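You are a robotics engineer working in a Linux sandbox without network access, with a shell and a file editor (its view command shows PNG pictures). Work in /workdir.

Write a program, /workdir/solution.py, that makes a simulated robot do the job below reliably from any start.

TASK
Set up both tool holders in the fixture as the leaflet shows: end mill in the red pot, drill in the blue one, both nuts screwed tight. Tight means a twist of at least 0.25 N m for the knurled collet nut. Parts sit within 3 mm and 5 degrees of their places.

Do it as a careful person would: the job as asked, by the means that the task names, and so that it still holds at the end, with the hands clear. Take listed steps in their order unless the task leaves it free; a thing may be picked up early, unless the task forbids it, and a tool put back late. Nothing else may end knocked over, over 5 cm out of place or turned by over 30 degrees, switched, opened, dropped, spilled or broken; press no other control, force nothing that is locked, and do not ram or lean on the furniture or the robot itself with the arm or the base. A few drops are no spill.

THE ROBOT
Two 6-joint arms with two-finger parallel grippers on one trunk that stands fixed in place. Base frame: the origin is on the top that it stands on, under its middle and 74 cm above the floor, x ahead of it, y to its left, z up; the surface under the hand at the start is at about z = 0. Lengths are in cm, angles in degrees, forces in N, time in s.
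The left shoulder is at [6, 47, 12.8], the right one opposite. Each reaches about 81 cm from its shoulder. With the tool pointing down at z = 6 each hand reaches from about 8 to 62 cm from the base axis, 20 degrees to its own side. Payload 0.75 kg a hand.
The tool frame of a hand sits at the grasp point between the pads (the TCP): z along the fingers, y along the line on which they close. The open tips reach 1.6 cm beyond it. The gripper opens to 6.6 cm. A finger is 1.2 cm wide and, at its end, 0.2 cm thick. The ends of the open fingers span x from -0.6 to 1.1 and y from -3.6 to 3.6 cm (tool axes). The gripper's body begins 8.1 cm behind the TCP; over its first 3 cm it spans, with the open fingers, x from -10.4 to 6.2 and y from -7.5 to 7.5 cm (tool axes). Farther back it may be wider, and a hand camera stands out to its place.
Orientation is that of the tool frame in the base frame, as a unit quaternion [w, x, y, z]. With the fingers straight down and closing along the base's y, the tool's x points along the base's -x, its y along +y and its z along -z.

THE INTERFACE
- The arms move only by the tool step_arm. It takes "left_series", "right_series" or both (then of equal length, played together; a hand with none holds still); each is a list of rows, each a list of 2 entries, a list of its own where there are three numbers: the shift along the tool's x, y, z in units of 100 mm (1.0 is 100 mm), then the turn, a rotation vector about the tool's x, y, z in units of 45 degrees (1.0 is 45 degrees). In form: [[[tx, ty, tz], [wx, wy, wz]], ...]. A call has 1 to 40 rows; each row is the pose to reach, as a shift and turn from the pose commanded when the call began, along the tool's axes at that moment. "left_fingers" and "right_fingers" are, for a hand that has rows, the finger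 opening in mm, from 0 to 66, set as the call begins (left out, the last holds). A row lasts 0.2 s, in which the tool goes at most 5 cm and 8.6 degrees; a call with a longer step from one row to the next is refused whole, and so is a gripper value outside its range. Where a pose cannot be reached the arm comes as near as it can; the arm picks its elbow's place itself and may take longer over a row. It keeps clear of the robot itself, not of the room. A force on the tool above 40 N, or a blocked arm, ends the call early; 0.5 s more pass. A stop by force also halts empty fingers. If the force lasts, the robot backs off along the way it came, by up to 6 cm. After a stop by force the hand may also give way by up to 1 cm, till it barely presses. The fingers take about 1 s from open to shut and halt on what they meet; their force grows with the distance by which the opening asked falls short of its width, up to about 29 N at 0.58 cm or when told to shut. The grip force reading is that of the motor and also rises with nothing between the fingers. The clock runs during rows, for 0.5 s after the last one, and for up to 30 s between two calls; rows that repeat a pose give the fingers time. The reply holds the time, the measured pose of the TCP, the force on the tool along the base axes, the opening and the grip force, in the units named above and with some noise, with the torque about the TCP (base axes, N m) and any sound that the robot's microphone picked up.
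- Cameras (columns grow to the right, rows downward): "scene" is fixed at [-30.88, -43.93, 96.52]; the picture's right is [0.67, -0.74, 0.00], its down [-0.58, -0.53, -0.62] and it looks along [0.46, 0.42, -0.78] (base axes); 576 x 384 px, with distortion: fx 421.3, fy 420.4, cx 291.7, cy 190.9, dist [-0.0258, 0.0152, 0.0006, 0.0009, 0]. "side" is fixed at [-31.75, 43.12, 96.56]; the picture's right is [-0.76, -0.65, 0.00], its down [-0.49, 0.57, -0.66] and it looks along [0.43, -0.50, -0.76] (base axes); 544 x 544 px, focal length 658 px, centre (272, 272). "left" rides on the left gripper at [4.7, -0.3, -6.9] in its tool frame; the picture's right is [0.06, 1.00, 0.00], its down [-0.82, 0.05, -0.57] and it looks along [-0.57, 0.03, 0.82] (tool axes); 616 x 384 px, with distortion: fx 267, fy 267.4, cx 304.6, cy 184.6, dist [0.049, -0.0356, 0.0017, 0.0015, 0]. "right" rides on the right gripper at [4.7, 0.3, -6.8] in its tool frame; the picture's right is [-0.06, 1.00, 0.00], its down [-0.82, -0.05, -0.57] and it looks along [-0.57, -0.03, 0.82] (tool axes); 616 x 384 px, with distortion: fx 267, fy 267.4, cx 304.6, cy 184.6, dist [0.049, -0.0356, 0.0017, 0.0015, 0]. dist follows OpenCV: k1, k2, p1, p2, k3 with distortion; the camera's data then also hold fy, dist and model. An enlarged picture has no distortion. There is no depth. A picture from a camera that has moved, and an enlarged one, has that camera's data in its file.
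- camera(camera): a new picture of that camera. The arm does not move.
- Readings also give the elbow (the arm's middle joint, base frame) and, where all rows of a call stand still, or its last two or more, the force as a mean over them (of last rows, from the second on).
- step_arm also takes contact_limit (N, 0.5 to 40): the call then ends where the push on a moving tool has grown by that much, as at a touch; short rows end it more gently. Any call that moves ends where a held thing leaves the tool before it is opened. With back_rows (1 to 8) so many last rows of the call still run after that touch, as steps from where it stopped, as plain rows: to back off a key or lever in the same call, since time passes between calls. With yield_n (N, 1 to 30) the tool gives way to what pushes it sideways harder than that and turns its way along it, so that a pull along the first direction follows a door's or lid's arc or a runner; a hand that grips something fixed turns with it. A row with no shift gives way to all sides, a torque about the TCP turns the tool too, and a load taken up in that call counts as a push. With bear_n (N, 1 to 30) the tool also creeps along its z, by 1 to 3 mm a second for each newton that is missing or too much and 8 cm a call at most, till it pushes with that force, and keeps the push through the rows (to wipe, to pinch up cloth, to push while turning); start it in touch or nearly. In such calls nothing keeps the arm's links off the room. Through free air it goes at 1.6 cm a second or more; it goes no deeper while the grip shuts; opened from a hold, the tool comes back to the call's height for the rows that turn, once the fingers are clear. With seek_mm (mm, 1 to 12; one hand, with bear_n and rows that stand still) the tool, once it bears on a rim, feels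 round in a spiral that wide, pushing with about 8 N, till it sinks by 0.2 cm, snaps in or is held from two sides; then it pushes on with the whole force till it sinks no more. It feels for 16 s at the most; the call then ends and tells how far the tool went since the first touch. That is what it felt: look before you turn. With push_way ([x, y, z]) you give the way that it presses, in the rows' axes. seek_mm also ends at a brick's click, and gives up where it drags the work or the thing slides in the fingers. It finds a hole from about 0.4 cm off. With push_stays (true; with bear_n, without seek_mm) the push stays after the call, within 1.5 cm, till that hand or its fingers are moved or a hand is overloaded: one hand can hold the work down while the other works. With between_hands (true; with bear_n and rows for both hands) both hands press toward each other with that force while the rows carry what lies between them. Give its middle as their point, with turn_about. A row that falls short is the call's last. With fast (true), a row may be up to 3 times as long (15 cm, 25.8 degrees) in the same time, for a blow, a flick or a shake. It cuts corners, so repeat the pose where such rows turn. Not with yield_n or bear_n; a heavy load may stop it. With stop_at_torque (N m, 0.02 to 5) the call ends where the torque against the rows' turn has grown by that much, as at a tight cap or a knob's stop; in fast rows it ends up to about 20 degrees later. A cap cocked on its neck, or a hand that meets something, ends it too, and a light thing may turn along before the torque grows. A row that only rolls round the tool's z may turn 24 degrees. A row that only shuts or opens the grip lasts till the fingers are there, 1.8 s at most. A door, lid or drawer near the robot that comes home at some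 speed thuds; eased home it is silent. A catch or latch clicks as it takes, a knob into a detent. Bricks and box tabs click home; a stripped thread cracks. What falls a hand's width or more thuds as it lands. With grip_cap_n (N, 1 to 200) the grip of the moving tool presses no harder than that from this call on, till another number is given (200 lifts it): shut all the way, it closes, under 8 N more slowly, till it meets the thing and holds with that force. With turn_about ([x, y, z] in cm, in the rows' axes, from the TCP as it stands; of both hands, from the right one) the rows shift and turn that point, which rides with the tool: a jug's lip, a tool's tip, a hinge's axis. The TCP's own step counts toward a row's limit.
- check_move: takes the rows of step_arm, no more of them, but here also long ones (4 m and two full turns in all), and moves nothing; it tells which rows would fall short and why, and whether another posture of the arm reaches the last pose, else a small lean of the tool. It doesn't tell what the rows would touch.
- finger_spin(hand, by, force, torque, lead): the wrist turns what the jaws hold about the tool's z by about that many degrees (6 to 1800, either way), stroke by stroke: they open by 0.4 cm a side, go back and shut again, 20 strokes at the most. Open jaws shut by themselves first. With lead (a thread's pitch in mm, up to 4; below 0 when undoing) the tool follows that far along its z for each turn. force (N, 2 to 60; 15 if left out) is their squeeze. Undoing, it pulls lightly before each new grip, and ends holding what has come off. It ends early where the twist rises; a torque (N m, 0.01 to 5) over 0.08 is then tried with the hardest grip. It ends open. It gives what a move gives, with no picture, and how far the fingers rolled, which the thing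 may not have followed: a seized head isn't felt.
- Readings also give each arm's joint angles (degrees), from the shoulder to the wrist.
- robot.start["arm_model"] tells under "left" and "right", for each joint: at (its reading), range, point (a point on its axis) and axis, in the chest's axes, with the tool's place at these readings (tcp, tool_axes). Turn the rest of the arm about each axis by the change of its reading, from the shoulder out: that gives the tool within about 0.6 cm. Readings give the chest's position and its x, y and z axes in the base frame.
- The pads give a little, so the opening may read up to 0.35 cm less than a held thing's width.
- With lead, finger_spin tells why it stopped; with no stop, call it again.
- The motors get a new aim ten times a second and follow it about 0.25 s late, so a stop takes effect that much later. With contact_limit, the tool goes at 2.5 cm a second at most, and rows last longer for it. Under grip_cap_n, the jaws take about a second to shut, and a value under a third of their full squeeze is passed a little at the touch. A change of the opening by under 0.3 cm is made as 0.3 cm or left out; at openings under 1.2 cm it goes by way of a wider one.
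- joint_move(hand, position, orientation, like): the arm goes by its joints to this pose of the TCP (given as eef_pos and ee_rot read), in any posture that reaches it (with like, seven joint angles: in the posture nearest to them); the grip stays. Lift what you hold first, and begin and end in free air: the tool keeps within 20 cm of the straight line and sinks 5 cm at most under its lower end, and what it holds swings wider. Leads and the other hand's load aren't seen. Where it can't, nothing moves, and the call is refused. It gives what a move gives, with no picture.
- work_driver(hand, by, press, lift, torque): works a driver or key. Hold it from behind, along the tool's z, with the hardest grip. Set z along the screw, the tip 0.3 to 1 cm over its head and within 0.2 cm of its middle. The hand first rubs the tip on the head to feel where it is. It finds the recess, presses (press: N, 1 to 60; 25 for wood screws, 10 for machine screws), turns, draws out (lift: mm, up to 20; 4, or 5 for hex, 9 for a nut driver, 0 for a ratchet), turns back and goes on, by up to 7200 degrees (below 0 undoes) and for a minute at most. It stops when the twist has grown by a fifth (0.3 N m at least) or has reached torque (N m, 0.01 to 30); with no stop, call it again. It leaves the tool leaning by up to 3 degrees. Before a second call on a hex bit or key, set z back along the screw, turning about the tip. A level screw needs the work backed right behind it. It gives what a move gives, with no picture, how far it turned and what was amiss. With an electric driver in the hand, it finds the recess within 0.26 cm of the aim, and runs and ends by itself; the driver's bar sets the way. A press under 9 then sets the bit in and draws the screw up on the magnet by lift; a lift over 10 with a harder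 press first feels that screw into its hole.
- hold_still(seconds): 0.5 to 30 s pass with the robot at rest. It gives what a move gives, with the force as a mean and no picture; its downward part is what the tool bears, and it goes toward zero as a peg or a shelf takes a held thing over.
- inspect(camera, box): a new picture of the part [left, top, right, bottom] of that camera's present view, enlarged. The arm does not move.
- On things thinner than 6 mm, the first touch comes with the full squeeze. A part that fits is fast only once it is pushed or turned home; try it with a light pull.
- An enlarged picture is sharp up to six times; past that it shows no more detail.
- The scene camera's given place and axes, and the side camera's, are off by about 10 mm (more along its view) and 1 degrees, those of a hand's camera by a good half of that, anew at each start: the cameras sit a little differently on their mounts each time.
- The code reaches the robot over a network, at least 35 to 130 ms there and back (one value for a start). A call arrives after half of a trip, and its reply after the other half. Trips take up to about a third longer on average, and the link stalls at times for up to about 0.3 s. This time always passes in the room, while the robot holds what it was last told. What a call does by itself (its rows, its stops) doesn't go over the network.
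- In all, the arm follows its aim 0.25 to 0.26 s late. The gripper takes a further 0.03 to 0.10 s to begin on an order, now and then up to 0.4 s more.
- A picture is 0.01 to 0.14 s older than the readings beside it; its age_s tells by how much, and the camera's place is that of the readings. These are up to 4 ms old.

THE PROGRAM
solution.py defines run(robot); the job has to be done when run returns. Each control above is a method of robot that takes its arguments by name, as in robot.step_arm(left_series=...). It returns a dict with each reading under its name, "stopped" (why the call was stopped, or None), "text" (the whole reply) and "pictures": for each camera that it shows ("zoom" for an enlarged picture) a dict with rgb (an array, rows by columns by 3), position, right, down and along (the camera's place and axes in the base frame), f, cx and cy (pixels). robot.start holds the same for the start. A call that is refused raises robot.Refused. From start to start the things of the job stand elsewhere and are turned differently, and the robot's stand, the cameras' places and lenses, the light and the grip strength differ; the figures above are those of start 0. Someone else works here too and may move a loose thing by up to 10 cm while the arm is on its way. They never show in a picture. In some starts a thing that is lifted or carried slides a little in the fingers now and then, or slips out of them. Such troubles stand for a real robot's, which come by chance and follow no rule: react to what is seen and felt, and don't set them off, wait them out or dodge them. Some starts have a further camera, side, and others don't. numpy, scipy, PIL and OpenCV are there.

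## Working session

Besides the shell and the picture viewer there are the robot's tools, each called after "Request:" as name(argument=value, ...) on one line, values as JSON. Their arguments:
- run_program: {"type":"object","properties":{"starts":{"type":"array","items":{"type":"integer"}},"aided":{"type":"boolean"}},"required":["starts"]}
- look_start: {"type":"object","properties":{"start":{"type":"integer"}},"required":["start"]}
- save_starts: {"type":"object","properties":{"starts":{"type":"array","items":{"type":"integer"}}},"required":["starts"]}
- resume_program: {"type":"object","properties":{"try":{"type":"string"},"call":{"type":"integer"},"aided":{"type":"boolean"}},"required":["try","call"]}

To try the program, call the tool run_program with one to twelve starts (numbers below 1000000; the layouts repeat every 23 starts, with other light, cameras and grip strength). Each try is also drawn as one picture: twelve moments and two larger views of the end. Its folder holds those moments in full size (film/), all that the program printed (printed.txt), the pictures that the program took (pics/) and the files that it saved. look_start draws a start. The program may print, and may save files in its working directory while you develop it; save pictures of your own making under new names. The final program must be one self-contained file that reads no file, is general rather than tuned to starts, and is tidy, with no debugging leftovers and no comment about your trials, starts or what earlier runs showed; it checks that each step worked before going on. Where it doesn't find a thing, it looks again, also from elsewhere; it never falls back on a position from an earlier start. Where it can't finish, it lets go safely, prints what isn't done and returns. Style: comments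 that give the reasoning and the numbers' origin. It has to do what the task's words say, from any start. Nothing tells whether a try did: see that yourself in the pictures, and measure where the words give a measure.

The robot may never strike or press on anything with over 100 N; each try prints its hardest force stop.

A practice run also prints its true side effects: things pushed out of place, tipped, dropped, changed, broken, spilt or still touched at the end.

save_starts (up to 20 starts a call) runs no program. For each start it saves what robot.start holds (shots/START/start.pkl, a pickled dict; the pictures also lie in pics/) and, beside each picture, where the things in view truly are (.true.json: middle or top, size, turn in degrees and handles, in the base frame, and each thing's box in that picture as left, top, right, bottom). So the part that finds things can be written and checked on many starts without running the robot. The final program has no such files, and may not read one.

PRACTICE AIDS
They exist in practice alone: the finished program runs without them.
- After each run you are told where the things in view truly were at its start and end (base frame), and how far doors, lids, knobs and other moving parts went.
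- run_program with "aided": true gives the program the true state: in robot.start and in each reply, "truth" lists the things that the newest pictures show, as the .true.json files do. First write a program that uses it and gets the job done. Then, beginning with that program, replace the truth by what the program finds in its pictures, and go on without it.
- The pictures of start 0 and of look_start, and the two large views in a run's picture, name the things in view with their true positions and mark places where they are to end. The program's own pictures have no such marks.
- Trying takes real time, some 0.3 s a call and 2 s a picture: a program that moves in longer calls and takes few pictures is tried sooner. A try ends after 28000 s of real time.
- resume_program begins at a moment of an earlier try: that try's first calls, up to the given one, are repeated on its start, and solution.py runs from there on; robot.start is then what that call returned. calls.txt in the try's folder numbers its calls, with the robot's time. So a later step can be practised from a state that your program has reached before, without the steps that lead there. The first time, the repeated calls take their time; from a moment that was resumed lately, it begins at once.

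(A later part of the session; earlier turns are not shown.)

```bash
cd /workdir && cat src/40_arm.py
```

```text
# ---------------------------------------------------------------------------------------------
# The arms. Lengths, ranges and joint order are those of robot.start["arm_model"].
# Joints: waist, shoulder, elbow, forearm roll, wrist pitch, wrist roll.
# ---------------------------------------------------------------------------------------------

UPPER_ARM, FOREARM, HAND = np.array([5.955, 0, 30]), 30.0, 20.0
JOINT_AXES = (2, 1, 1, 2, 1, 2)
LINKS = pose([(0, 0, 0), (0, 0, 0), UPPER_ARM, (0, 0, FOREARM), (0, 0, 0), (0, 0, 0)])
# The ranges, less 4 degrees so that an aim may lead the joint. The elbow, straight at 11
# degrees, is kept bent.
LOWEST = np.array([-171, -100, 24, -171, -101, -171]) * DEG
HIGHEST = np.array([171, 66, 174, 171, 122, 171]) * DEG
WIDE_OPEN = 6.6


def link_frames(q):
    """The frames of the six links and of the tool, seen from the shoulder."""
    frames, T = [], np.eye(4)
    for j, axis in enumerate(JOINT_AXES):
        a, b = (axis + 1) % 3, (axis + 2) % 3
        link = np.tile(LINKS[j], q.shape[:-1] + (1, 1))
        link[..., a, a] = link[..., b, b] = np.cos(q[..., j])
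        link[..., b, a] = np.sin(q[..., j])
        link[..., a, b] = -link[..., b, a]
        T = T @ link
        frames.append(T)
    return np.stack(frames + [T @ pose(HAND * Z)], -3)


def joint_angles(T):
    """Joints for tool poses seen from the shoulder, elbow up and wrist bent down; nan if too far."""
    wrist = T[..., :3, 3] - HAND * T[..., :3, 2]
    out, far = np.hypot(wrist[..., 0], wrist[..., 1]), np.linalg.norm(wrist, axis=-1)
    length, bend = np.linalg.norm(UPPER_ARM), np.arctan2(UPPER_ARM[0], UPPER_ARM[2])
    cosine = (far ** 2 + length ** 2 - FOREARM ** 2) / (2 * far * length)
    upper = np.arctan2(out, wrist[..., 2]) - np.arccos(np.clip(cosine, -1, 1))
    fore = np.arctan2(out - length * np.sin(upper), wrist[..., 2] - length * np.cos(upper))
    M = inverse(spin(Z, heading(wrist)) @ spin(Y, fore)) @ T
    q = np.stack([heading(wrist), upper - bend, fore - upper + bend, heading(M[..., :2, 2]),
                  np.arccos(np.clip(M[..., 2, 2], -1, 1)), np.arctan2(M[..., 2, 1], -M[..., 2, 0])], -1)
    return np.where(np.abs(cosine)[..., None] < 1, q, np.nan)


def jacobian(frames):
    """Twist of the tool (shift of the TCP, turn) per radian of each joint, one joint a row."""
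    axes = np.stack([frames[..., j, :3, axis] for j, axis in enumerate(JOINT_AXES)], -2)
    return np.concatenate([np.cross(axes, frames[..., 6:, :3, 3] - frames[..., :6, :3, 3]), axes], -1)


def gravity_torques(q, load):
    """N m on each joint. Link masses (kg) are rough; the calibration scales what they cause."""
    frames = link_frames(q)
    axes, torques = jacobian(frames)[..., 3:], 0
    for link, middle, mass in ((1, (3, 0, 21), 0.8), (2, (0, 0, 16), 0.75), (5, (-1, 0, 10), 0.8),
                               (5, (0, 0, HAND), load)):
        lever = place(frames[..., link, :, :], middle)[..., None, :] - frames[..., :6, :3, 3]
        arm = (np.cross(Z, lever) * axes).sum(-1) * (np.arange(6) <= link)
        torques = torques + 0.098 * np.asarray(mass)[..., None] * arm
    return torques


def told_camera(picture):
    axes = np.array([picture[axis] for axis in ('right', 'down', 'along')]).T
    return pose(picture['position'], Rotation.from_matrix(axes).as_rotvec())


def balls(points, radius):
    points = np.asarray(points, float).reshape(-1, 3)
    return np.c_[points, np.full(len(points), radius)]


@lru_cache(maxsize=32)
def body_balls(opening):
    """Balls (x, y, z, radius) that cover the upper arm, the forearm and the hand, by frame."""
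    upper = np.vstack([balls(grid((0,), (0,), (14, 18, 22, 26)), 2.2),
                       balls(grid((0, 3, 6), (-1.8, 1.8), (30,)), 2.2)])
    fore = balls(grid((0,), (0,), np.linspace(2, 30, 8)), 4)
    fingers = []
    for back in (0, 0.4, 0.8, 1.3, 1.9, 2.6, 3.4, 4.3, 5.3, 6.4, 7.5, 8.7):
        low, high = finger_corners(back)[[0, 3]]
        counts = np.ceil((high - low)[:2] / (0.5 + 0.15 * back)).astype(int) + 1
        section = grid(*map(np.linspace, low[:2], high[:2], counts), low[2:])
        fingers.append(section[((section == low) | (section == high))[:, :2].any(1)])
    fingers = np.vstack(fingers) + (0, opening / 2, 0)
    # The body is the box that the robot's description gives; then the wrist motor and the camera.
    body = grid(np.linspace(-9.2, 5, 9), np.linspace(-6.3, 6.3, 8), (-9.3, -11.5))
    hand = [balls([fingers, fingers * (1, -1, 1)], 0), balls(body, 1.2),
            balls(grid((-4, 0), (-2, 2), (-15, -19)), 4), balls(grid((5.4,), (-1, 1), (-7.9,)), 2.3)]
    return {1: upper, 2: fore, 6: np.vstack(hand)}


class Arm:
    """One arm: what it reads, where it truly is, and how to make it go where it should.

    q always means joint readings. The readings are off by degrees, so true poses come from a
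    model with joint offsets, give under load, and shifts of the foot and of the camera, which is
    fitted anew whenever the hand's camera sees the fixture."""

    # Expected sizes of the model's terms: offsets, give per N m, foot twist, camera twist.
    SPREAD = np.r_[[4 * DEG] * 6, np.array([0.01, 0.15, 0.2, 1, 1, 0.01]) * DEG,
                   [0.8] * 3, [0.7 * DEG] * 3, [0.04] * 3, [0.2 * DEG] * 3]

    def __init__(self, robot, side):
        self.robot, self.side = robot, side
        self.sign = 1 if side == 'left' else -1
        self.shoulder = pose((6, 47 * self.sign, 12.8))
        self.terms, self.sightings, self.load = np.zeros(24), [], 0.0
        self.read(robot.start)
        self.lose_aim()
        picture = robot.start['pictures'][side]
        self.told_mount = inverse(self.nominal(self.q)) @ told_camera(picture)
        self.seat = self.mount = self.told_mount
        self.table_colour = table_colour(colour_features(picture['rgb']), np.array([-0.27, -0.09, 4.4]))
        self.first_view = View(picture, self)

    def nominal(self, q):
        return self.shoulder @ link_frames(q)[..., 6, :, :]

    def read(self, reply):
        """Take the readings. Joints and tool pose are both rounded, so they are averaged."""
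        self.reply = reply
        q = np.delete(reply[self.side + '_joint angles'], 2) * DEG
        q *= np.where([1, 0, 0, 1, 0, 1], -self.sign, 1)
        frames = self.shoulder @ link_frames(q)
        turn = Rotation.from_quat(np.roll(reply[self.side + '_ee_rot'], -1))
        miss = np.r_[reply[self.side + '_eef_pos'] - frames[6, :3, 3],
                     (turn * Rotation.from_matrix(frames[6, :3, :3]).inv()).as_rotvec()]
        scale = 0.03 * DEG / np.r_[[0.01] * 3, [0.04 * DEG] * 3]
        J = jacobian(frames) * scale
        self.q = q + np.linalg.solve(J @ J.T + np.eye(6), J @ (miss * scale))
        self.opening = reply[self.side + '_grip_width']
        self.squeeze = reply[self.side + '_grasp_force']

    # -- where the arm truly is ---------------------------------------------------------------

    def frames_at(self, q, load, terms=None):
        terms = self.terms if terms is None else terms
        true = q + terms[..., :6] + terms[..., 6:12] * gravity_torques(q, load)
        return (self.shoulder @ twist(terms[..., 12:18]))[..., None, :, :] @ link_frames(true)

    def tool_at(self, q, load):
        return self.frames_at(q, load)[..., 6, :, :]

    @property
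    def tool(self):
        return self.tool_at(self.q, self.load)

    def solve(self, T):
        """The readings at which the tool truly is at T; nan where it cannot get there."""
        true = joint_angles(inverse(self.shoulder @ twist(self.terms[12:18])) @ T)
        q = true - self.terms[:6]
        for _ in range(2):
            q = true - self.terms[:6] - self.terms[6:12] * gravity_torques(q, self.load)
        # A nearly straight wrist would make the two roll joints whirl, so that is ruled out too.
        good = ((q > LOWEST) & (q < HIGHEST)).all(-1) & (q[..., 4] > 14 * DEG)
        return np.where(good[..., None], q, np.nan)

    def look(self, box=None):
        if box is None:
            reply = self.robot.camera(camera=self.side)
        else:
            reply = self.robot.inspect(camera=self.side, box=box)
        picture = reply['pictures'][self.side if box is None else 'zoom']
        # The joints creep a little at rest; the picture's own data say where they are now.
        self.q = joint_angles(inverse(self.shoulder) @ told_camera(picture) @ inverse(self.told_mount))
        return View(picture, self)

    def find_mount(self, view):
        """Find where the camera sits on the hand, from the fingers in its picture."""
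        edges, best = FingerEdges(view.opening), None
        # The mount is off by up to 1.5 cm, or 50 px, so the fit begins from the best of many shifts.
        shifts = grid(*[np.linspace(-1.6, 1.6, 17)] * 3)
        local = place(inverse(self.mount) @ pose(shifts), edges.rows[::3, :3])
        uv = view.project(local)
        along = view.project(local + 0.01 * rotate(inverse(self.mount), edges.rows[::3, 3:])) - uv
        u, v = np.moveaxis(np.clip(uv + 0.5, 0, view.size - 1).astype(int), -1, 0)
        distance = view.edge_distance[np.round(heading(along) / np.pi * 8).astype(int) % 8, v, u]
        for shift in shifts[np.argsort(np.minimum(distance, 8).mean(1, dtype=float))[:6]]:
            fit = Fit(edges, view.tool @ pose(shift), [view], None,
                      np.diag([0.5] * 3 + [0.4 * DEG] * 3), reaches=(8, 5, 3, 2, 2))
            best = fit if best is None or fit.support > best.support else best
        if best.support > 0.7:
            self.seat = self.mount = inverse(best.T) @ view.T
            view.place()
        return best.support > 0.7

    def misfits(self, terms, stands):
        """For rows of model terms and fixture poses: the sightings' errors, in standard deviations.

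        The model misses by about 0.5 mm and 0.15 degrees, but alike at like postures; so the
        newest sighting is trusted most, and the model is exact where the hand is now."""
        q, load, seen, covariance = map(np.array, zip(*self.sightings))
        apart = np.minimum(np.abs(q - q[-1]).max(1) / (20 * DEG), 1)
        apart[:-1] = np.maximum(apart[:-1], 0.4)
        miss = (0.1 + apart)[:, None] * np.r_[[0.05] * 3, [0.15 * DEG] * 3]
        whiten = np.linalg.inv(np.linalg.cholesky(covariance + miss[..., None] ** 2 * np.eye(6)))
        cameras = self.frames_at(q, load, terms)[..., 6, :, :] @ self.seat @ twist(terms[..., 18:])
        errors = (whiten @ untwist(inverse(cameras) @ stands @ inverse(seen))[..., None])[..., 0]
        # A sighting that is over 5 deviations off is probably wrong, and counts for less.
        return (errors / np.sqrt(1 + (errors[0] ** 2).sum(1) / 25)[:, None]).reshape(len(terms), -1)

    def add_sighting(self, view, fit):
        """Note the fixture's pose in the camera's frame, with the covariance of a twist there."""
        lever = place(inverse(view.T), place(fit.T, FIXTURE.middle))
        R = view.T[:3, :3].T
        A = np.block([[R, np.cross(lever, R.T).T], [np.zeros((3, 3)), R]])
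        covariance = A @ np.linalg.inv(fit.weight + np.eye(6) * 1e-2) @ A.T
        self.sightings.append((view.q, view.load, inverse(view.T) @ fit.T, covariance))

    # -- moving -------------------------------------------------------------------------------

    def lead(self, q, way):
        """How far the aims must lead the joints to drag them to q, each going its way (+1, -1).

        Measured with small steps: the soft servos sag with the torque on them, and friction,
        which grows with that torque, holds a joint till the aim is some tenths of a degree away."""
        torque = gravity_torques(q, self.load)
        sag = torque * (0, 0.2, 0.08, 0.4, 0.3, 0)
        band = np.array([0.16, 0.52, 0.1, 0.12, 0.19, 0.21]) + np.abs(torque) * (0, 0.09, 0.1, 0.09, 0, 0)
        return (way * band - sag) * DEG

    def lose_aim(self):
        """After a stop the robot's own aim is unknown; begin again from the likeliest."""
        self.way, self.moves = np.zeros(6), 0
        self.aim = self.q + self.lead(self.q, self.way)

    def send(self, aims, opening=None, **options):
        """Play joint aims as rows. True unless the robot stopped early."""
        for first in range(0, len(aims), 40):
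            chunk = aims[first:first + 40]
            steps = untwist(inverse(self.nominal(self.aim)) @ self.nominal(chunk))
            rows = (steps / np.repeat([10, 45 * DEG], 3)).reshape(-1, 2, 3).tolist()
            options[self.side + '_series'] = rows
            if opening is not None:
                options[self.side + '_fingers'] = float(np.clip(opening, 0, WIDE_OPEN) * 10)
            self.read(self.robot.step_arm(**options))
            if self.reply['stopped'] or 'out of reach' in self.reply['text']:
                self.lose_aim()
                return False
            self.aim = chunk[-1]
        return True

    def follow(self, path, speed=20.0, free=True, turning=None, **options):
        """Go through the joint waypoints at up to speed cm/s and turning degrees/s. Rows count from
        the robot's own aim, which is never told: after a free move, the readings correct it."""
        path, aims = np.vstack([self.q, path]), [self.aim]
        moved = np.zeros(6, bool)
        for a, b in zip(path, path[1:]):
            moving = np.abs(b - a) > 0.02 * DEG
            self.way, moved = np.where(moving, np.sign(b - a), self.way), moved | moving
            leg = np.linspace(a, b, 2 + int(np.abs(b - a).max() / (2 * DEG)))
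            aims += list(np.where(moved, leg + self.lead(leg, self.way), self.aim))
        aims = np.array(aims)
        poses = self.nominal(aims)
        steps = untwist(inverse(poses[:-1]) @ poses[1:])
        # A row lasts 0.2 s and may turn 8.6 degrees; slow moves turn more slowly too.
        turning = turning or min(37.5, 7.5 + 2.5 * speed)
        cost = np.maximum(np.linalg.norm(steps[:, :3], axis=1) / (0.2 * speed),
                          np.linalg.norm(steps[:, 3:], axis=1) / (0.2 * turning * DEG))
        cost = np.r_[0, np.cumsum(cost + 1e-9)]
        # Easing in and out keeps the soft arm and what hangs in the fingers from swinging.
        count = int(np.ceil(cost[-1])) + 2
        pace = np.minimum(np.minimum(np.arange(count), np.arange(count)[::-1]) + 1, 3) / 3
        times = np.r_[np.cumsum(pace) / pace.sum(), 1] * cost[-1]
        done = self.send(np.array([np.interp(times, cost, joint) for joint in aims.T]).T, **options)
        if done and free:
            self.moves += 1
            self.aim = self.aim - moved * (path[-1] - self.q) / min(self.moves + 0.1, 3)
        return done

    def line(self, goal, start=None):
        """Joint waypoints along which the tool goes straight to the goal; nan where it cannot."""
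        start = self.tool if start is None else start
        step = untwist(inverse(start) @ goal)
        count = 1 + int(max(np.linalg.norm(step[:3]) / 1.0, np.linalg.norm(step[3:]) / (4 * DEG)))
        return self.solve(start @ twist(np.linspace(0, 1, count + 1)[1:, None] * step))

    def nudge(self, joints, by):
        """Move some joints a little from where they are, and leave the others' aims alone."""
        self.aim = self.aim.copy()
        self.aim[joints] = (self.q + self.lead(self.q, self.way))[joints]
        q = self.q.copy()
        q[joints] += by
        return self.follow([q], speed=4, free=False)

    def settle(self, point, target, tolerance):
        """Bring a point that rides with the tool to the target. False if something holds it up.

        Each joint that moves lands about 0.1 degrees off, so the set of joints is chosen that
        leaves the least miss with that counted in. Height matters less than the other two ways,
        and a degree of tilt counts as 0.7 mm."""
        weights = np.array([1, 1, 0.4, 4, 4, 4])
        for _ in range(8 if tolerance < 0.12 else 2):
            frames = self.frames_at(self.q, self.load)
            miss = np.r_[target - place(frames[6], point), 0, 0, 0]
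            if np.linalg.norm(miss) > 1.0:
                return False
            if np.linalg.norm(miss * weights) < tolerance:
                break
            frames[6] = frames[6] @ pose(point)
            options = []
            for chosen in list(product((False, True), repeat=6))[1:]:
                J = jacobian(frames)[list(chosen)] * weights
                by = np.linalg.solve(J @ J.T + np.eye(len(J)), J @ (miss * weights))
                left = ((by @ J - miss * weights) ** 2).sum() + ((J * 0.1 * DEG) ** 2).sum()
                options.append((left, list(chosen), by))
            if not self.nudge(*min(options, key=lambda option: option[0])[1:]):
                return False
        return np.linalg.norm(target - place(self.tool, point)) < 0.35

    def fingers(self, opening, force=200):
        """Open to that many cm, or shut (0) with at most that many N."""
        return self.send(np.array([self.aim]), opening, grip_cap_n=force)

    def clearance(self, qs, things, opening=None, carried=None):
        """The least gap between arm and things at each of the postures qs.

        carried are more balls, in the tool's frame. The upper arm stands on the arm's own foot."""
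        frames = self.frames_at(qs, self.load)
        body = dict(body_balls(round(self.opening if opening is None else opening, 1)))
        if carried is not None:
            body[6] = np.vstack([body[6], carried])
        points = np.concatenate([place(frames[:, link], b[:, :3]) for link, b in body.items()], 1)
        radii = np.concatenate([b[:, 3] for b in body.values()])
        gaps = points[..., 2] - radii
        # The robot refuses to bring a hand within about 6 cm of its own upper arm's axis.
        hand = place(inverse(frames[:, 1]) @ frames[:, 6], body[6][:, :3])
        own = np.linalg.norm(hand - np.clip(hand[..., 2:], 0, 30) * Z, axis=-1) - body[6][:, 3] - 6
        gaps[:, 0] = np.minimum(gaps[:, 0], own.min(1))
        for thing in things:
            gaps = np.minimum(gaps, thing.gap(points.reshape(-1, 3)).reshape(len(qs), -1) - radii)
        return gaps.min(1)


def calibrate(arms, fixture, free):
    """Fit the arms' models to their sightings, and with free also the fixture's place."""
    spread = np.r_[np.tile(Arm.SPREAD, len(arms)), np.array([10, 10, 1]) * (1 if free else 1e-6)]
    x = np.r_[np.concatenate([arm.terms for arm in arms]), 0, 0, 0] / spread
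    trials = 1e-4 * np.vstack([0 * x, np.eye(len(x))])[:, None]

    def unpack(x):
        values = x * spread
        stand = fixture.T @ pose(values[..., -3:] * (1, 1, 0), values[..., -3:] * Z)
        return np.split(values[..., :-3], len(arms), -1), stand

    for _ in range(4):
        terms, stands = unpack(x + trials)
        errors = np.hstack([arm.misfits(own, stands) for arm, own in zip(arms, terms)])
        J = (errors[1:] - errors[0]) / 1e-4
        x = x - np.linalg.solve(J @ J.T + np.eye(len(x)), J @ errors[0] + x)
    terms, fixture.T = unpack(x)
    for arm, own in zip(arms, terms):
        arm.terms, arm.mount = own, arm.seat @ twist(own[18:])
```

```bash
cd /workdir && cat src/50_bench.py
```

```text
# ---------------------------------------------------------------------------------------------
# The bench: what is known of it, getting about over it, and finding things on it.
# ---------------------------------------------------------------------------------------------

class Stuck(Exception):
    """A step could not be done this time."""


class Unseen(Stuck):
    """There is no place to take a picture from."""


def area(xs, ys, step):
    return grid(np.arange(*xs, step), np.arange(*ys, step))


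# How far a guess may be off (shift, turn): for what stands flat, and for what may lean or lie.
FLAT = np.diag([1, 1, 0.02, 0.002, 0.002, 0.12])
LOOSE = np.diag([0.6, 0.6, 0.5, 0.15, 0.15, 0.15])
SMALL = np.diag([0.4, 0.4, 0.2, 0.05, 0.05, 0.15])

# To find a thing: its solid, the paint that tells it from others, its rests (on the table, on the
# board, in the board's holes or in the stand), the spots to try first, and how coarse these are.
Kind = namedtuple('Kind', 'solid mark rests home spread')
LEFT_SIDE, RIGHT_SIDE = area((-10, 42), (-2, 44), 1.0), area((-2, 36), (-42, -8), 0.5)
TABLE_TOP = area((-21, 57), (-64, 57), 0.5)
KINDS = {
    'leaflet': Kind(LEAFLET, 'paper', resting(LEAFLET, [13.3], yaws=36), area((32, 54), (-28, 16), 2), FLAT),
    'board': Kind(BOARD, 'cream', resting(BOARD, [1.18], yaws=24)[:12], area((0, 36), (-42, -8), 1.5), FLAT),
    'stand': Kind(STAND, 'cream', resting(STAND, [4.41], yaws=24)[:12], area((-4, 38), (0, 38), 1.5), FLAT),
}
for colour, coat in (('blue', 'gold'), ('red', 'violet')):
    collet, cutter = COLLETS[colour], CUTTERS[colour]
    KINDS[colour, 'holder'] = Kind(HOLDER, None, np.concatenate(
        [resting(HOLDER, [6.45, 8]), resting(HOLDER, [2.2], [78, 90], 24)]), LEFT_SIDE, LOOSE)
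    KINDS[colour, 'collet'] = Kind(collet, colour, np.concatenate(
        [resting(collet, [1.7, 2.5, 3.8]), resting(collet, [1.15, 3.25], [83], 12)]), RIGHT_SIDE, SMALL)
    KINDS[colour, 'cutter'] = Kind(cutter, coat, np.concatenate(
        [resting(cutter, [4.9]), resting(cutter, [0.5, 2.6], [90], 24)]), RIGHT_SIDE, SMALL)
    KINDS[colour, 'nut'] = Kind(NUT, 'black', resting(NUT, [1.2, 3.3]), RIGHT_SIDE, SMALL)

# Until it is found, the leaflet may be anywhere at the back. Parts may be moved at any time, so
# the hands travel above a standing holder's height on the left and a cutter's on the right.
UNSEEN_LEAFLET = Thing(Solid([block('other', (28, 58), (-42, 28), (0, 27.5))]))
LITTER = [Thing(Solid([block('other', (-14, 42), ys, (-20, top))]))
          for ys, top in (((-4, 44), 13.5), ((-44, 0), 9))]


def tool_attitude(arm, point, tilt=0.0, lean=0.0, roll=0.0):
    """The tool pointing down over a point, tilted outward, leant sideways and rolled."""
    bearing = heading(point - arm.shoulder[:3, 3])
    return spin(Z, bearing) @ spin(Y, np.pi - tilt) @ spin(X, lean) @ spin(Z, roll)


def effort(a, b):
    """Roughly the seconds that a move from the joints a to b takes."""
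    return (np.abs(b - a) * (3.0, 3.0, 2.5, 1.6, 1.6, 1.6)).max(-1)


def duration(path):
    return effort(path[:-1], path[1:]).sum()


def join_trees(trees, clear):
    """Grow two lists of paths, each from one end of a move, toward random postures till they meet."""
    ends = np.array([tree[0][0] for tree in trees])
    low = np.maximum(ends.min(0) - np.array([20, 25, 40, 40, 40, 60]) * DEG, LOWEST)
    high = np.minimum(ends.max(0) + np.array([20, 25, 40, 40, 40, 60]) * DEG, HIGHEST)
    low[4] = max(low[4], 15 * DEG)

    def nearest(tree, q):
        return tree[effort(np.array([path[-1] for path in tree]), q).argmin()]

    for turn in range(600):
        target = RNG.uniform(low, high)
        branch = nearest(trees[turn % 2], target)
        q = branch[-1] + (target - branch[-1]) * min(1, 0.7 / effort(branch[-1], target))
        if clear(branch[-1], q):
            trees[turn % 2].append(branch + [q])
            a, b = (nearest(tree, q) for tree in trees)
            if clear(a[-1], b[-1]):
                return np.array(a + b[::-1])
    return None


def shortened(path, clear):
    """The path with random corners cut."""
    for _ in range(30):
        i, j = np.sort(RNG.integers(len(path) - 1, size=2))
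        a, b = (path[k] + RNG.choice([0, 0.5, 1]) * (path[k + 1] - path[k]) for k in (i, j))
        cut = np.vstack([path[:i + 1], a, b, path[j + 1:]])
        if duration(cut) < duration(path) - 0.05 and clear(a, b):
            path = cut[np.r_[True, effort(cut[:-1], cut[1:]) > 1e-9]]
    return path


def at_rest(name, T):
    """A small part that is nearly upright is exactly so, on the table, in the board or on it."""
    if name[1] not in BOARD_PLACES or T[2, 2] < np.cos(12 * DEG):
        return T
    middle, floors = place(T, KINDS[name].solid.middle), np.array([0, 0.8, 2.08])
    floor = floors[np.abs(floors - T[2, 3]).argmin()]
    return pose((middle[0], middle[1], floor)) if abs(floor - T[2, 3]) < 0.5 else T


def turns_of(solid):
    """The turns about its own axis at which a part looks different."""
    return spin(Z, np.arange(0, 180, 10 if solid is HOLDER else 180) * DEG)


def some(points, count):
    return points[RNG.permutation(len(points))[:count]]


class Bench:
    """things are the places of all that is found, views the pictures that still hold good,
    and held is the name of what is in a hand, with its pose in the tool's frame."""

    def __init__(self, robot):
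        self.left, self.right = Arm(robot, 'left'), Arm(robot, 'right')
        self.things, self.views, self.held, self.active = {}, [], {}, self.left

    def known(self, *but):
        return [thing for name, thing in self.things.items() if name not in but] + FEET + ROOM

    def obstacles(self, *but):
        return self.known(*but, *self.held) + ([] if 'leaflet' in self.things else [UNSEEN_LEAFLET])

    def cargo(self):
        """Balls round what is held, in the tool's frame."""
        for name, grip in self.held.items():
            solid = KINDS[name].solid
            along = np.linspace(solid.low[2], solid.high[2], 7)
            return balls(place(grip, np.outer(along, Z)), solid.high[1])
        return None

    # -- getting about ------------------------------------------------------------------------

    def route(self, arm, goal, margin=2.0):
        """Joint waypoints to the goal that keep the margin, or None.

        The margin allows for the sag and lag of a moving arm. Over an end that is itself nearer
        to something, the path need only not come nearer still."""
        ends = np.array([arm.q, goal])
        tools = arm.tool_at(ends, arm.load)
        rules = [(things, cargo, slope, arm.clearance(ends, things, carried=cargo) - 0.3)
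                 for things, cargo, slope in ((LITTER, None, 1.0), (self.obstacles(), self.cargo(), 0.15))]

        def clear(a, b):
            qs = np.linspace(a, b, 3 + int(effort(a, b) / 0.1))
            away = np.linalg.norm(arm.tool_at(qs, arm.load)[:, None, :2, 3] - tools[:, :2, 3], axis=2)
            return all((arm.clearance(qs[k::3], things, carried=cargo)
                        >= np.minimum(margin, (gaps + slope * away[k::3]).min(1))).all()
                       for k in range(3) for things, cargo, slope, gaps in rules)

        # Mostly it is enough to rise at the one end and come down at the other.
        trees = []
        for end, tool in zip(ends, tools):
            rises = arm.solve(pose(np.outer((3, 6, 10, 15, 20), Z)) @ tool)
            trees.append([[end]] + [[end, q] for q in rises if np.isfinite(q).all() and clear(end, q)])
        paths = [np.array(a + b[::-1]) for a, b in product(*trees)]
        for path, (a, b) in sorted(zip(paths, product(*trees)), key=lambda item: duration(item[0])):
            if clear(a[-1], b[-1]):
                return path[1:]
        path = join_trees(trees, clear)
        return None if path is None else shortened(path, clear)[1:]

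    def move(self, arm, path, speed, **options):
        if path is None or not np.isfinite(path).all():
            raise Stuck(f'no clear way for the {arm.side} arm')
        if not arm.follow(path, speed, **options):
            raise Stuck(f'the {arm.side} arm was stopped ({arm.reply["stopped"] or "out of reach"})')

    def travel(self, arm, goal, speed=20.0, **options):
        path = self.route(arm, goal)
        self.move(arm, self.route(arm, goal, margin=1.0) if path is None else path, speed, **options)

    def park(self, arm):
        """High at the arm's own side, where it is in nobody's way."""
        goal = np.array([-5 * arm.sign, 0, 75, 0, 105, 0]) * DEG
        if effort(arm.q, goal) > 0.2:
            self.travel(arm, goal)

    def use(self, arm):
        """Only one arm is over the bench at a time."""
        self.park(self.left if arm is self.right else self.right)
        self.active = arm
        return arm

    def arm_for(self, point):
        """The arm on that point's side. The middle of the bench is as good for either."""
        return self.use(self.active if abs(point[1] + 3) < 11 else self.left if point[1] > 0 else self.right)

    # -- looking ------------------------------------------------------------------------------

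    def sees(self, view, camera, points, but=()):
        """Which points a hand's camera at this pose would show, its fingers as in the view."""
        seen = view.shows(place(inverse(camera), points))
        for thing in self.known(*but):
            seen[seen] = ~thing.hides(camera[:3, 3], points[seen])
        return seen

    def look_at(self, arm, points, distance, earlier=(), but=(), slant=0.0):
        """Take a picture of the points, as near and as slanted as asked if there is room for that."""
        for scale, least in ((1, slant), (1.25, slant / 2), (1.6, 0)):
            for q in self.viewpoints(arm, points, distance * scale, earlier, but, least):
                path = self.route(arm, q)
                if path is not None:
                    self.move(arm, path, 20, opening=WIDE_OPEN)
                    return self.look(arm)
        raise Unseen(f'no place for the {arm.side} hand to look from')

    def viewpoints(self, arm, points, distance, earlier, but, slant):
        """The best few postures in which the camera shows the points, and from another side than
        in the earlier views. slant is the least angle of the line of sight from the vertical."""
        need, before = np.ones(len(points)), []
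        for view in earlier:
            rays = points - view.eye
            seen = self.sees(view, view.T, points, but) & (np.linalg.norm(rays, axis=1) < 1.6 * distance)
            need = need * np.where(seen, 0.45, 1)
            before.append((seen, rays))
        count = 800
        aims = points[RNG.choice(len(points), count, p=need / need.sum())]
        aims = (aims + np.average(points, 0, need)) / 2
        attitudes = RNG.uniform(-1, 1, (3, count)) * [[50], [35], [140]] * DEG
        cameras = tool_attitude(arm, aims, *attitudes) @ arm.mount
        # The upper middle of the picture, 15 degrees off the camera's axis, is clear of the fingers.
        sight = rotate(cameras, [(0, -0.26, 0.97)])[:, 0]
        cameras[:, :3, 3] = aims - sight * distance * RNG.uniform(0.9, 1.35, (count, 1))
        qs = arm.solve(cameras @ inverse(arm.mount))
        slants = angle_between(sight, -Z)
        good = np.flatnonzero(np.isfinite(qs[:, 0]) & (slants >= slant) & (slants < 60 * DEG))
        if len(good):
            good = good[arm.clearance(qs[good], self.obstacles() + LITTER, WIDE_OPEN) > 2.0][:80]
        merit = np.zeros(len(good))
        for i, k in enumerate(good):
            rays = points - cameras[k, :3, 3]
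            worth = need * self.sees(arm.first_view, cameras[k], points, but)
            worth *= np.minimum(1, 1.2 * distance / np.linalg.norm(rays, axis=1)) ** 2
            for seen, old in before:
                worth *= np.where(seen, np.minimum(1, 0.2 + angle_between(rays, old) / (35 * DEG)), 1)
            merit[i] = worth.sum() / (6 + effort(arm.q, qs[k]))
        return qs[good[np.argsort(-merit)[:min(3, (merit > 0).sum())]]]

    def look_over(self, arm, name, earlier=(), slant=0.0):
        """Take a close picture of a thing whose place is known."""
        thing = self.things[name]
        points = place(thing.T, some(thing.solid.creases[:, :3], 40))
        return self.look_at(arm, points, 18 + thing.solid.radius, earlier, [name], slant)

    def look(self, arm):
        """Take a picture; where it shows the fixture, that sharpens the arm's calibration."""
        view = arm.look()
        for name, grip in self.held.items():
            self.things[name].T = view.tool @ grip
        fit = self.sight_fixture(view) if len(arm.sightings) < 3 else Fit(
            FIXTURE, self.things['fixture'].T, [view], self.known('fixture'), LOOSE / 3)
        view.anchored = fit is not None and fit.support > 0.62 and fit.count > 80
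        if view.anchored:
            flat = pose(fit.T[:3, 3] * (1, 1, 0), heading(fit.T[:3, 0]) * Z)
            fixture = self.things.setdefault('fixture', Thing(FIXTURE, flat))
            arm.add_sighting(view, fit)
            # Once other things are placed by it, the fixture's place is no longer open to change.
            free = len(self.things) == 1
            arms = [one for one in (self.left, self.right) if one.sightings] if free else [arm]
            calibrate(arms, fixture, free)
            view.place()
        self.views.append(view)
        return view

    def sight_fixture(self, view):
        """Search a view for the fixture. An uncalibrated hand may point 10 degrees off, which is
        7 cm sideways and 3 cm in height at the table."""
        view.expect([TABLE] + FEET + ROOM)
        rests = resting(FIXTURE, FIXTURE.middle[2] + np.array([-3, 0, 3]), yaws=20)
        if 'fixture' in self.things:
            rests = rests[angle_between(rests[:, :3, 0], self.things['fixture'].T[:3, 0]) < 30 * DEG]
        found = search(FIXTURE, rests, area((0, 34), (-26, 16), 1.5), [view], LOOSE * 1.5)
        fits = [Fit(FIXTURE, T, [view], ROOM, LOOSE * 2, (8, 6, 4, 3, 2, 2)) for T in found]
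        # True fits score 1.3 to 1.8 in edges and colours together, chance fits under 1.1.
        scores = [(fit.support + view.rate(FIXTURE, fit.T[None])[0]) * (fit.count > 250) for fit in fits]
        return fits[np.argmax(scores)] if max(scores, default=0) > 1.25 else None

    def get_bearings(self, arm):
        """Find the camera's mount and the fixture, and calibrate the arm on four sightings."""
        mounted, views = arm.find_mount(arm.first_view), []
        for _ in range(10):
            if 'fixture' in self.things:
                points = place(self.things['fixture'].T, some(FIXTURE.creases[:, :3], 50))
            else:
                points = np.insert(area((6, 28), (-16, 6), 4), 2, 4, axis=1)
            views.append(self.look_at(arm, points, 32, views, ['fixture'], 15 * DEG))
            if not mounted:
                arm.sightings.clear()
                mounted = arm.find_mount(views[-1])
            if len(arm.sightings) >= 4:
                return
        raise Stuck(f'the {arm.side} hand cannot make out its fingers and the fixture')

    # -- finding ------------------------------------------------------------------------------

    def candidates(self, name, views, last, spots):
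        """Poses for a thing, the likeliest first: near its last one, at its places on the board,
        and only then at any of the spots."""
        solid, _, rests, _, spread = KINDS[name]
        guesses = [] if last is None else [last.T]
        if name[1] in BOARD_PLACES and 'board' in self.things:
            guesses += list(self.things['board'].T @ pose(BOARD_PLACES[name[1]]))
        polished = [polish(solid, T[None], views, spread * 0.6) for T in guesses]
        yield from (T for T, score in sorted(polished, key=lambda item: -item[1]) if score > 0)
        yield from search(solid, rests, spots, views, spread, 4)

    def spot(self, name, spots, last=None, doubted=()):
        """Search the views for a thing. Its likeliest pose or None, and whether that is sure."""
        solid, mark, _, _, spread = KINDS[name]
        views, others = self.views[-14:], self.known(name)
        for view in views:
            view.place()
            view.expect([TABLE] + others)
        for T in self.candidates(name, views, last, spots) if views else ():
            # The right part agrees by 0.4 or more in a near view, a wrong one by -0.4 or less.
            middle, share = place(T, solid.middle), agreement(solid, T, views, mark)
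            taken = any(twin.solid is solid and np.linalg.norm(middle - twin.middle) < 2.5 for twin in others)
            if share < -0.3 or taken or sum(np.linalg.norm(middle - point) < 1.5 for point in doubted) > 2:
                continue
            # From beyond 35 cm a small part is only a dozen pixels wide.
            votes = [view for view in views if view.rate(solid, T[None], 3)[0] > 0.2
                     and np.linalg.norm(view.eye - middle) < 32 + 2 * solid.radius]
            if max(view.rate(solid, T[None], 3)[0] for view in views) < 0.2:
                continue
            rays = np.array([view.eye - middle for view in votes])
            if share < 0.2 or len(votes) < 2 or angle_between(rays[:, None], rays).max() < 25 * DEG:
                return T, False
            fit = Fit(solid, T, votes, others, spread / 2)
            return at_rest(name, fit.T), fit.support > 0.5
        return None, False

    def find(self, name):
        """Look about till a thing is found: round where it last was, then on its own side of the
        bench, then all over. Where it seems to be gets a closer look, three at most for one place."""
        kind, last, doubted = KINDS[name], self.things.pop(name, None), []
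        regions = [kind.home] * 6
        if last is not None:
            regions = [TABLE_TOP[np.linalg.norm(TABLE_TOP - last.middle[:2], axis=1) < 16]] * 3 + regions[3:]
        if not isinstance(name, str):
            left, front = TABLE_TOP[:, 1] > 0, TABLE_TOP[:, 0] > 15
            regions += [TABLE_TOP[part] for part in (left & front, left & ~front, ~left & ~front, ~left & front)
                        for _ in range(3)]
        for region in regions:
            points = np.insert(some(region, 120), 2, 2, axis=1)
            for glance in range(4):
                T, sure = self.spot(name, region, last, doubted)
                if sure:
                    self.things[name] = Thing(kind.solid, T)
                    return
                if T is None or glance == 3:
                    break
                doubted.append(place(T, kind.solid.middle))
                self.glance(place(T, some(kind.solid.creases[:, :3], 120)), 18 + kind.solid.radius, 25 * DEG)
            self.glance(points, 32, 0)
        raise Stuck(f'the {describe(name)} is not to be seen')

    def glance(self, points, distance, slant):
        """Look at the points from a new side, if a hand can get to see them at all."""
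        with suppress(Unseen):
            self.look_at(self.arm_for(points.mean(0)), points, distance, self.views, slant=slant)


def describe(name):
    if isinstance(name, str):
        return name
    colour, part = name
    return {'red': 'end mill', 'blue': 'drill'}[colour] if part == 'cutter' else f'{part} for the {colour} pot'
```

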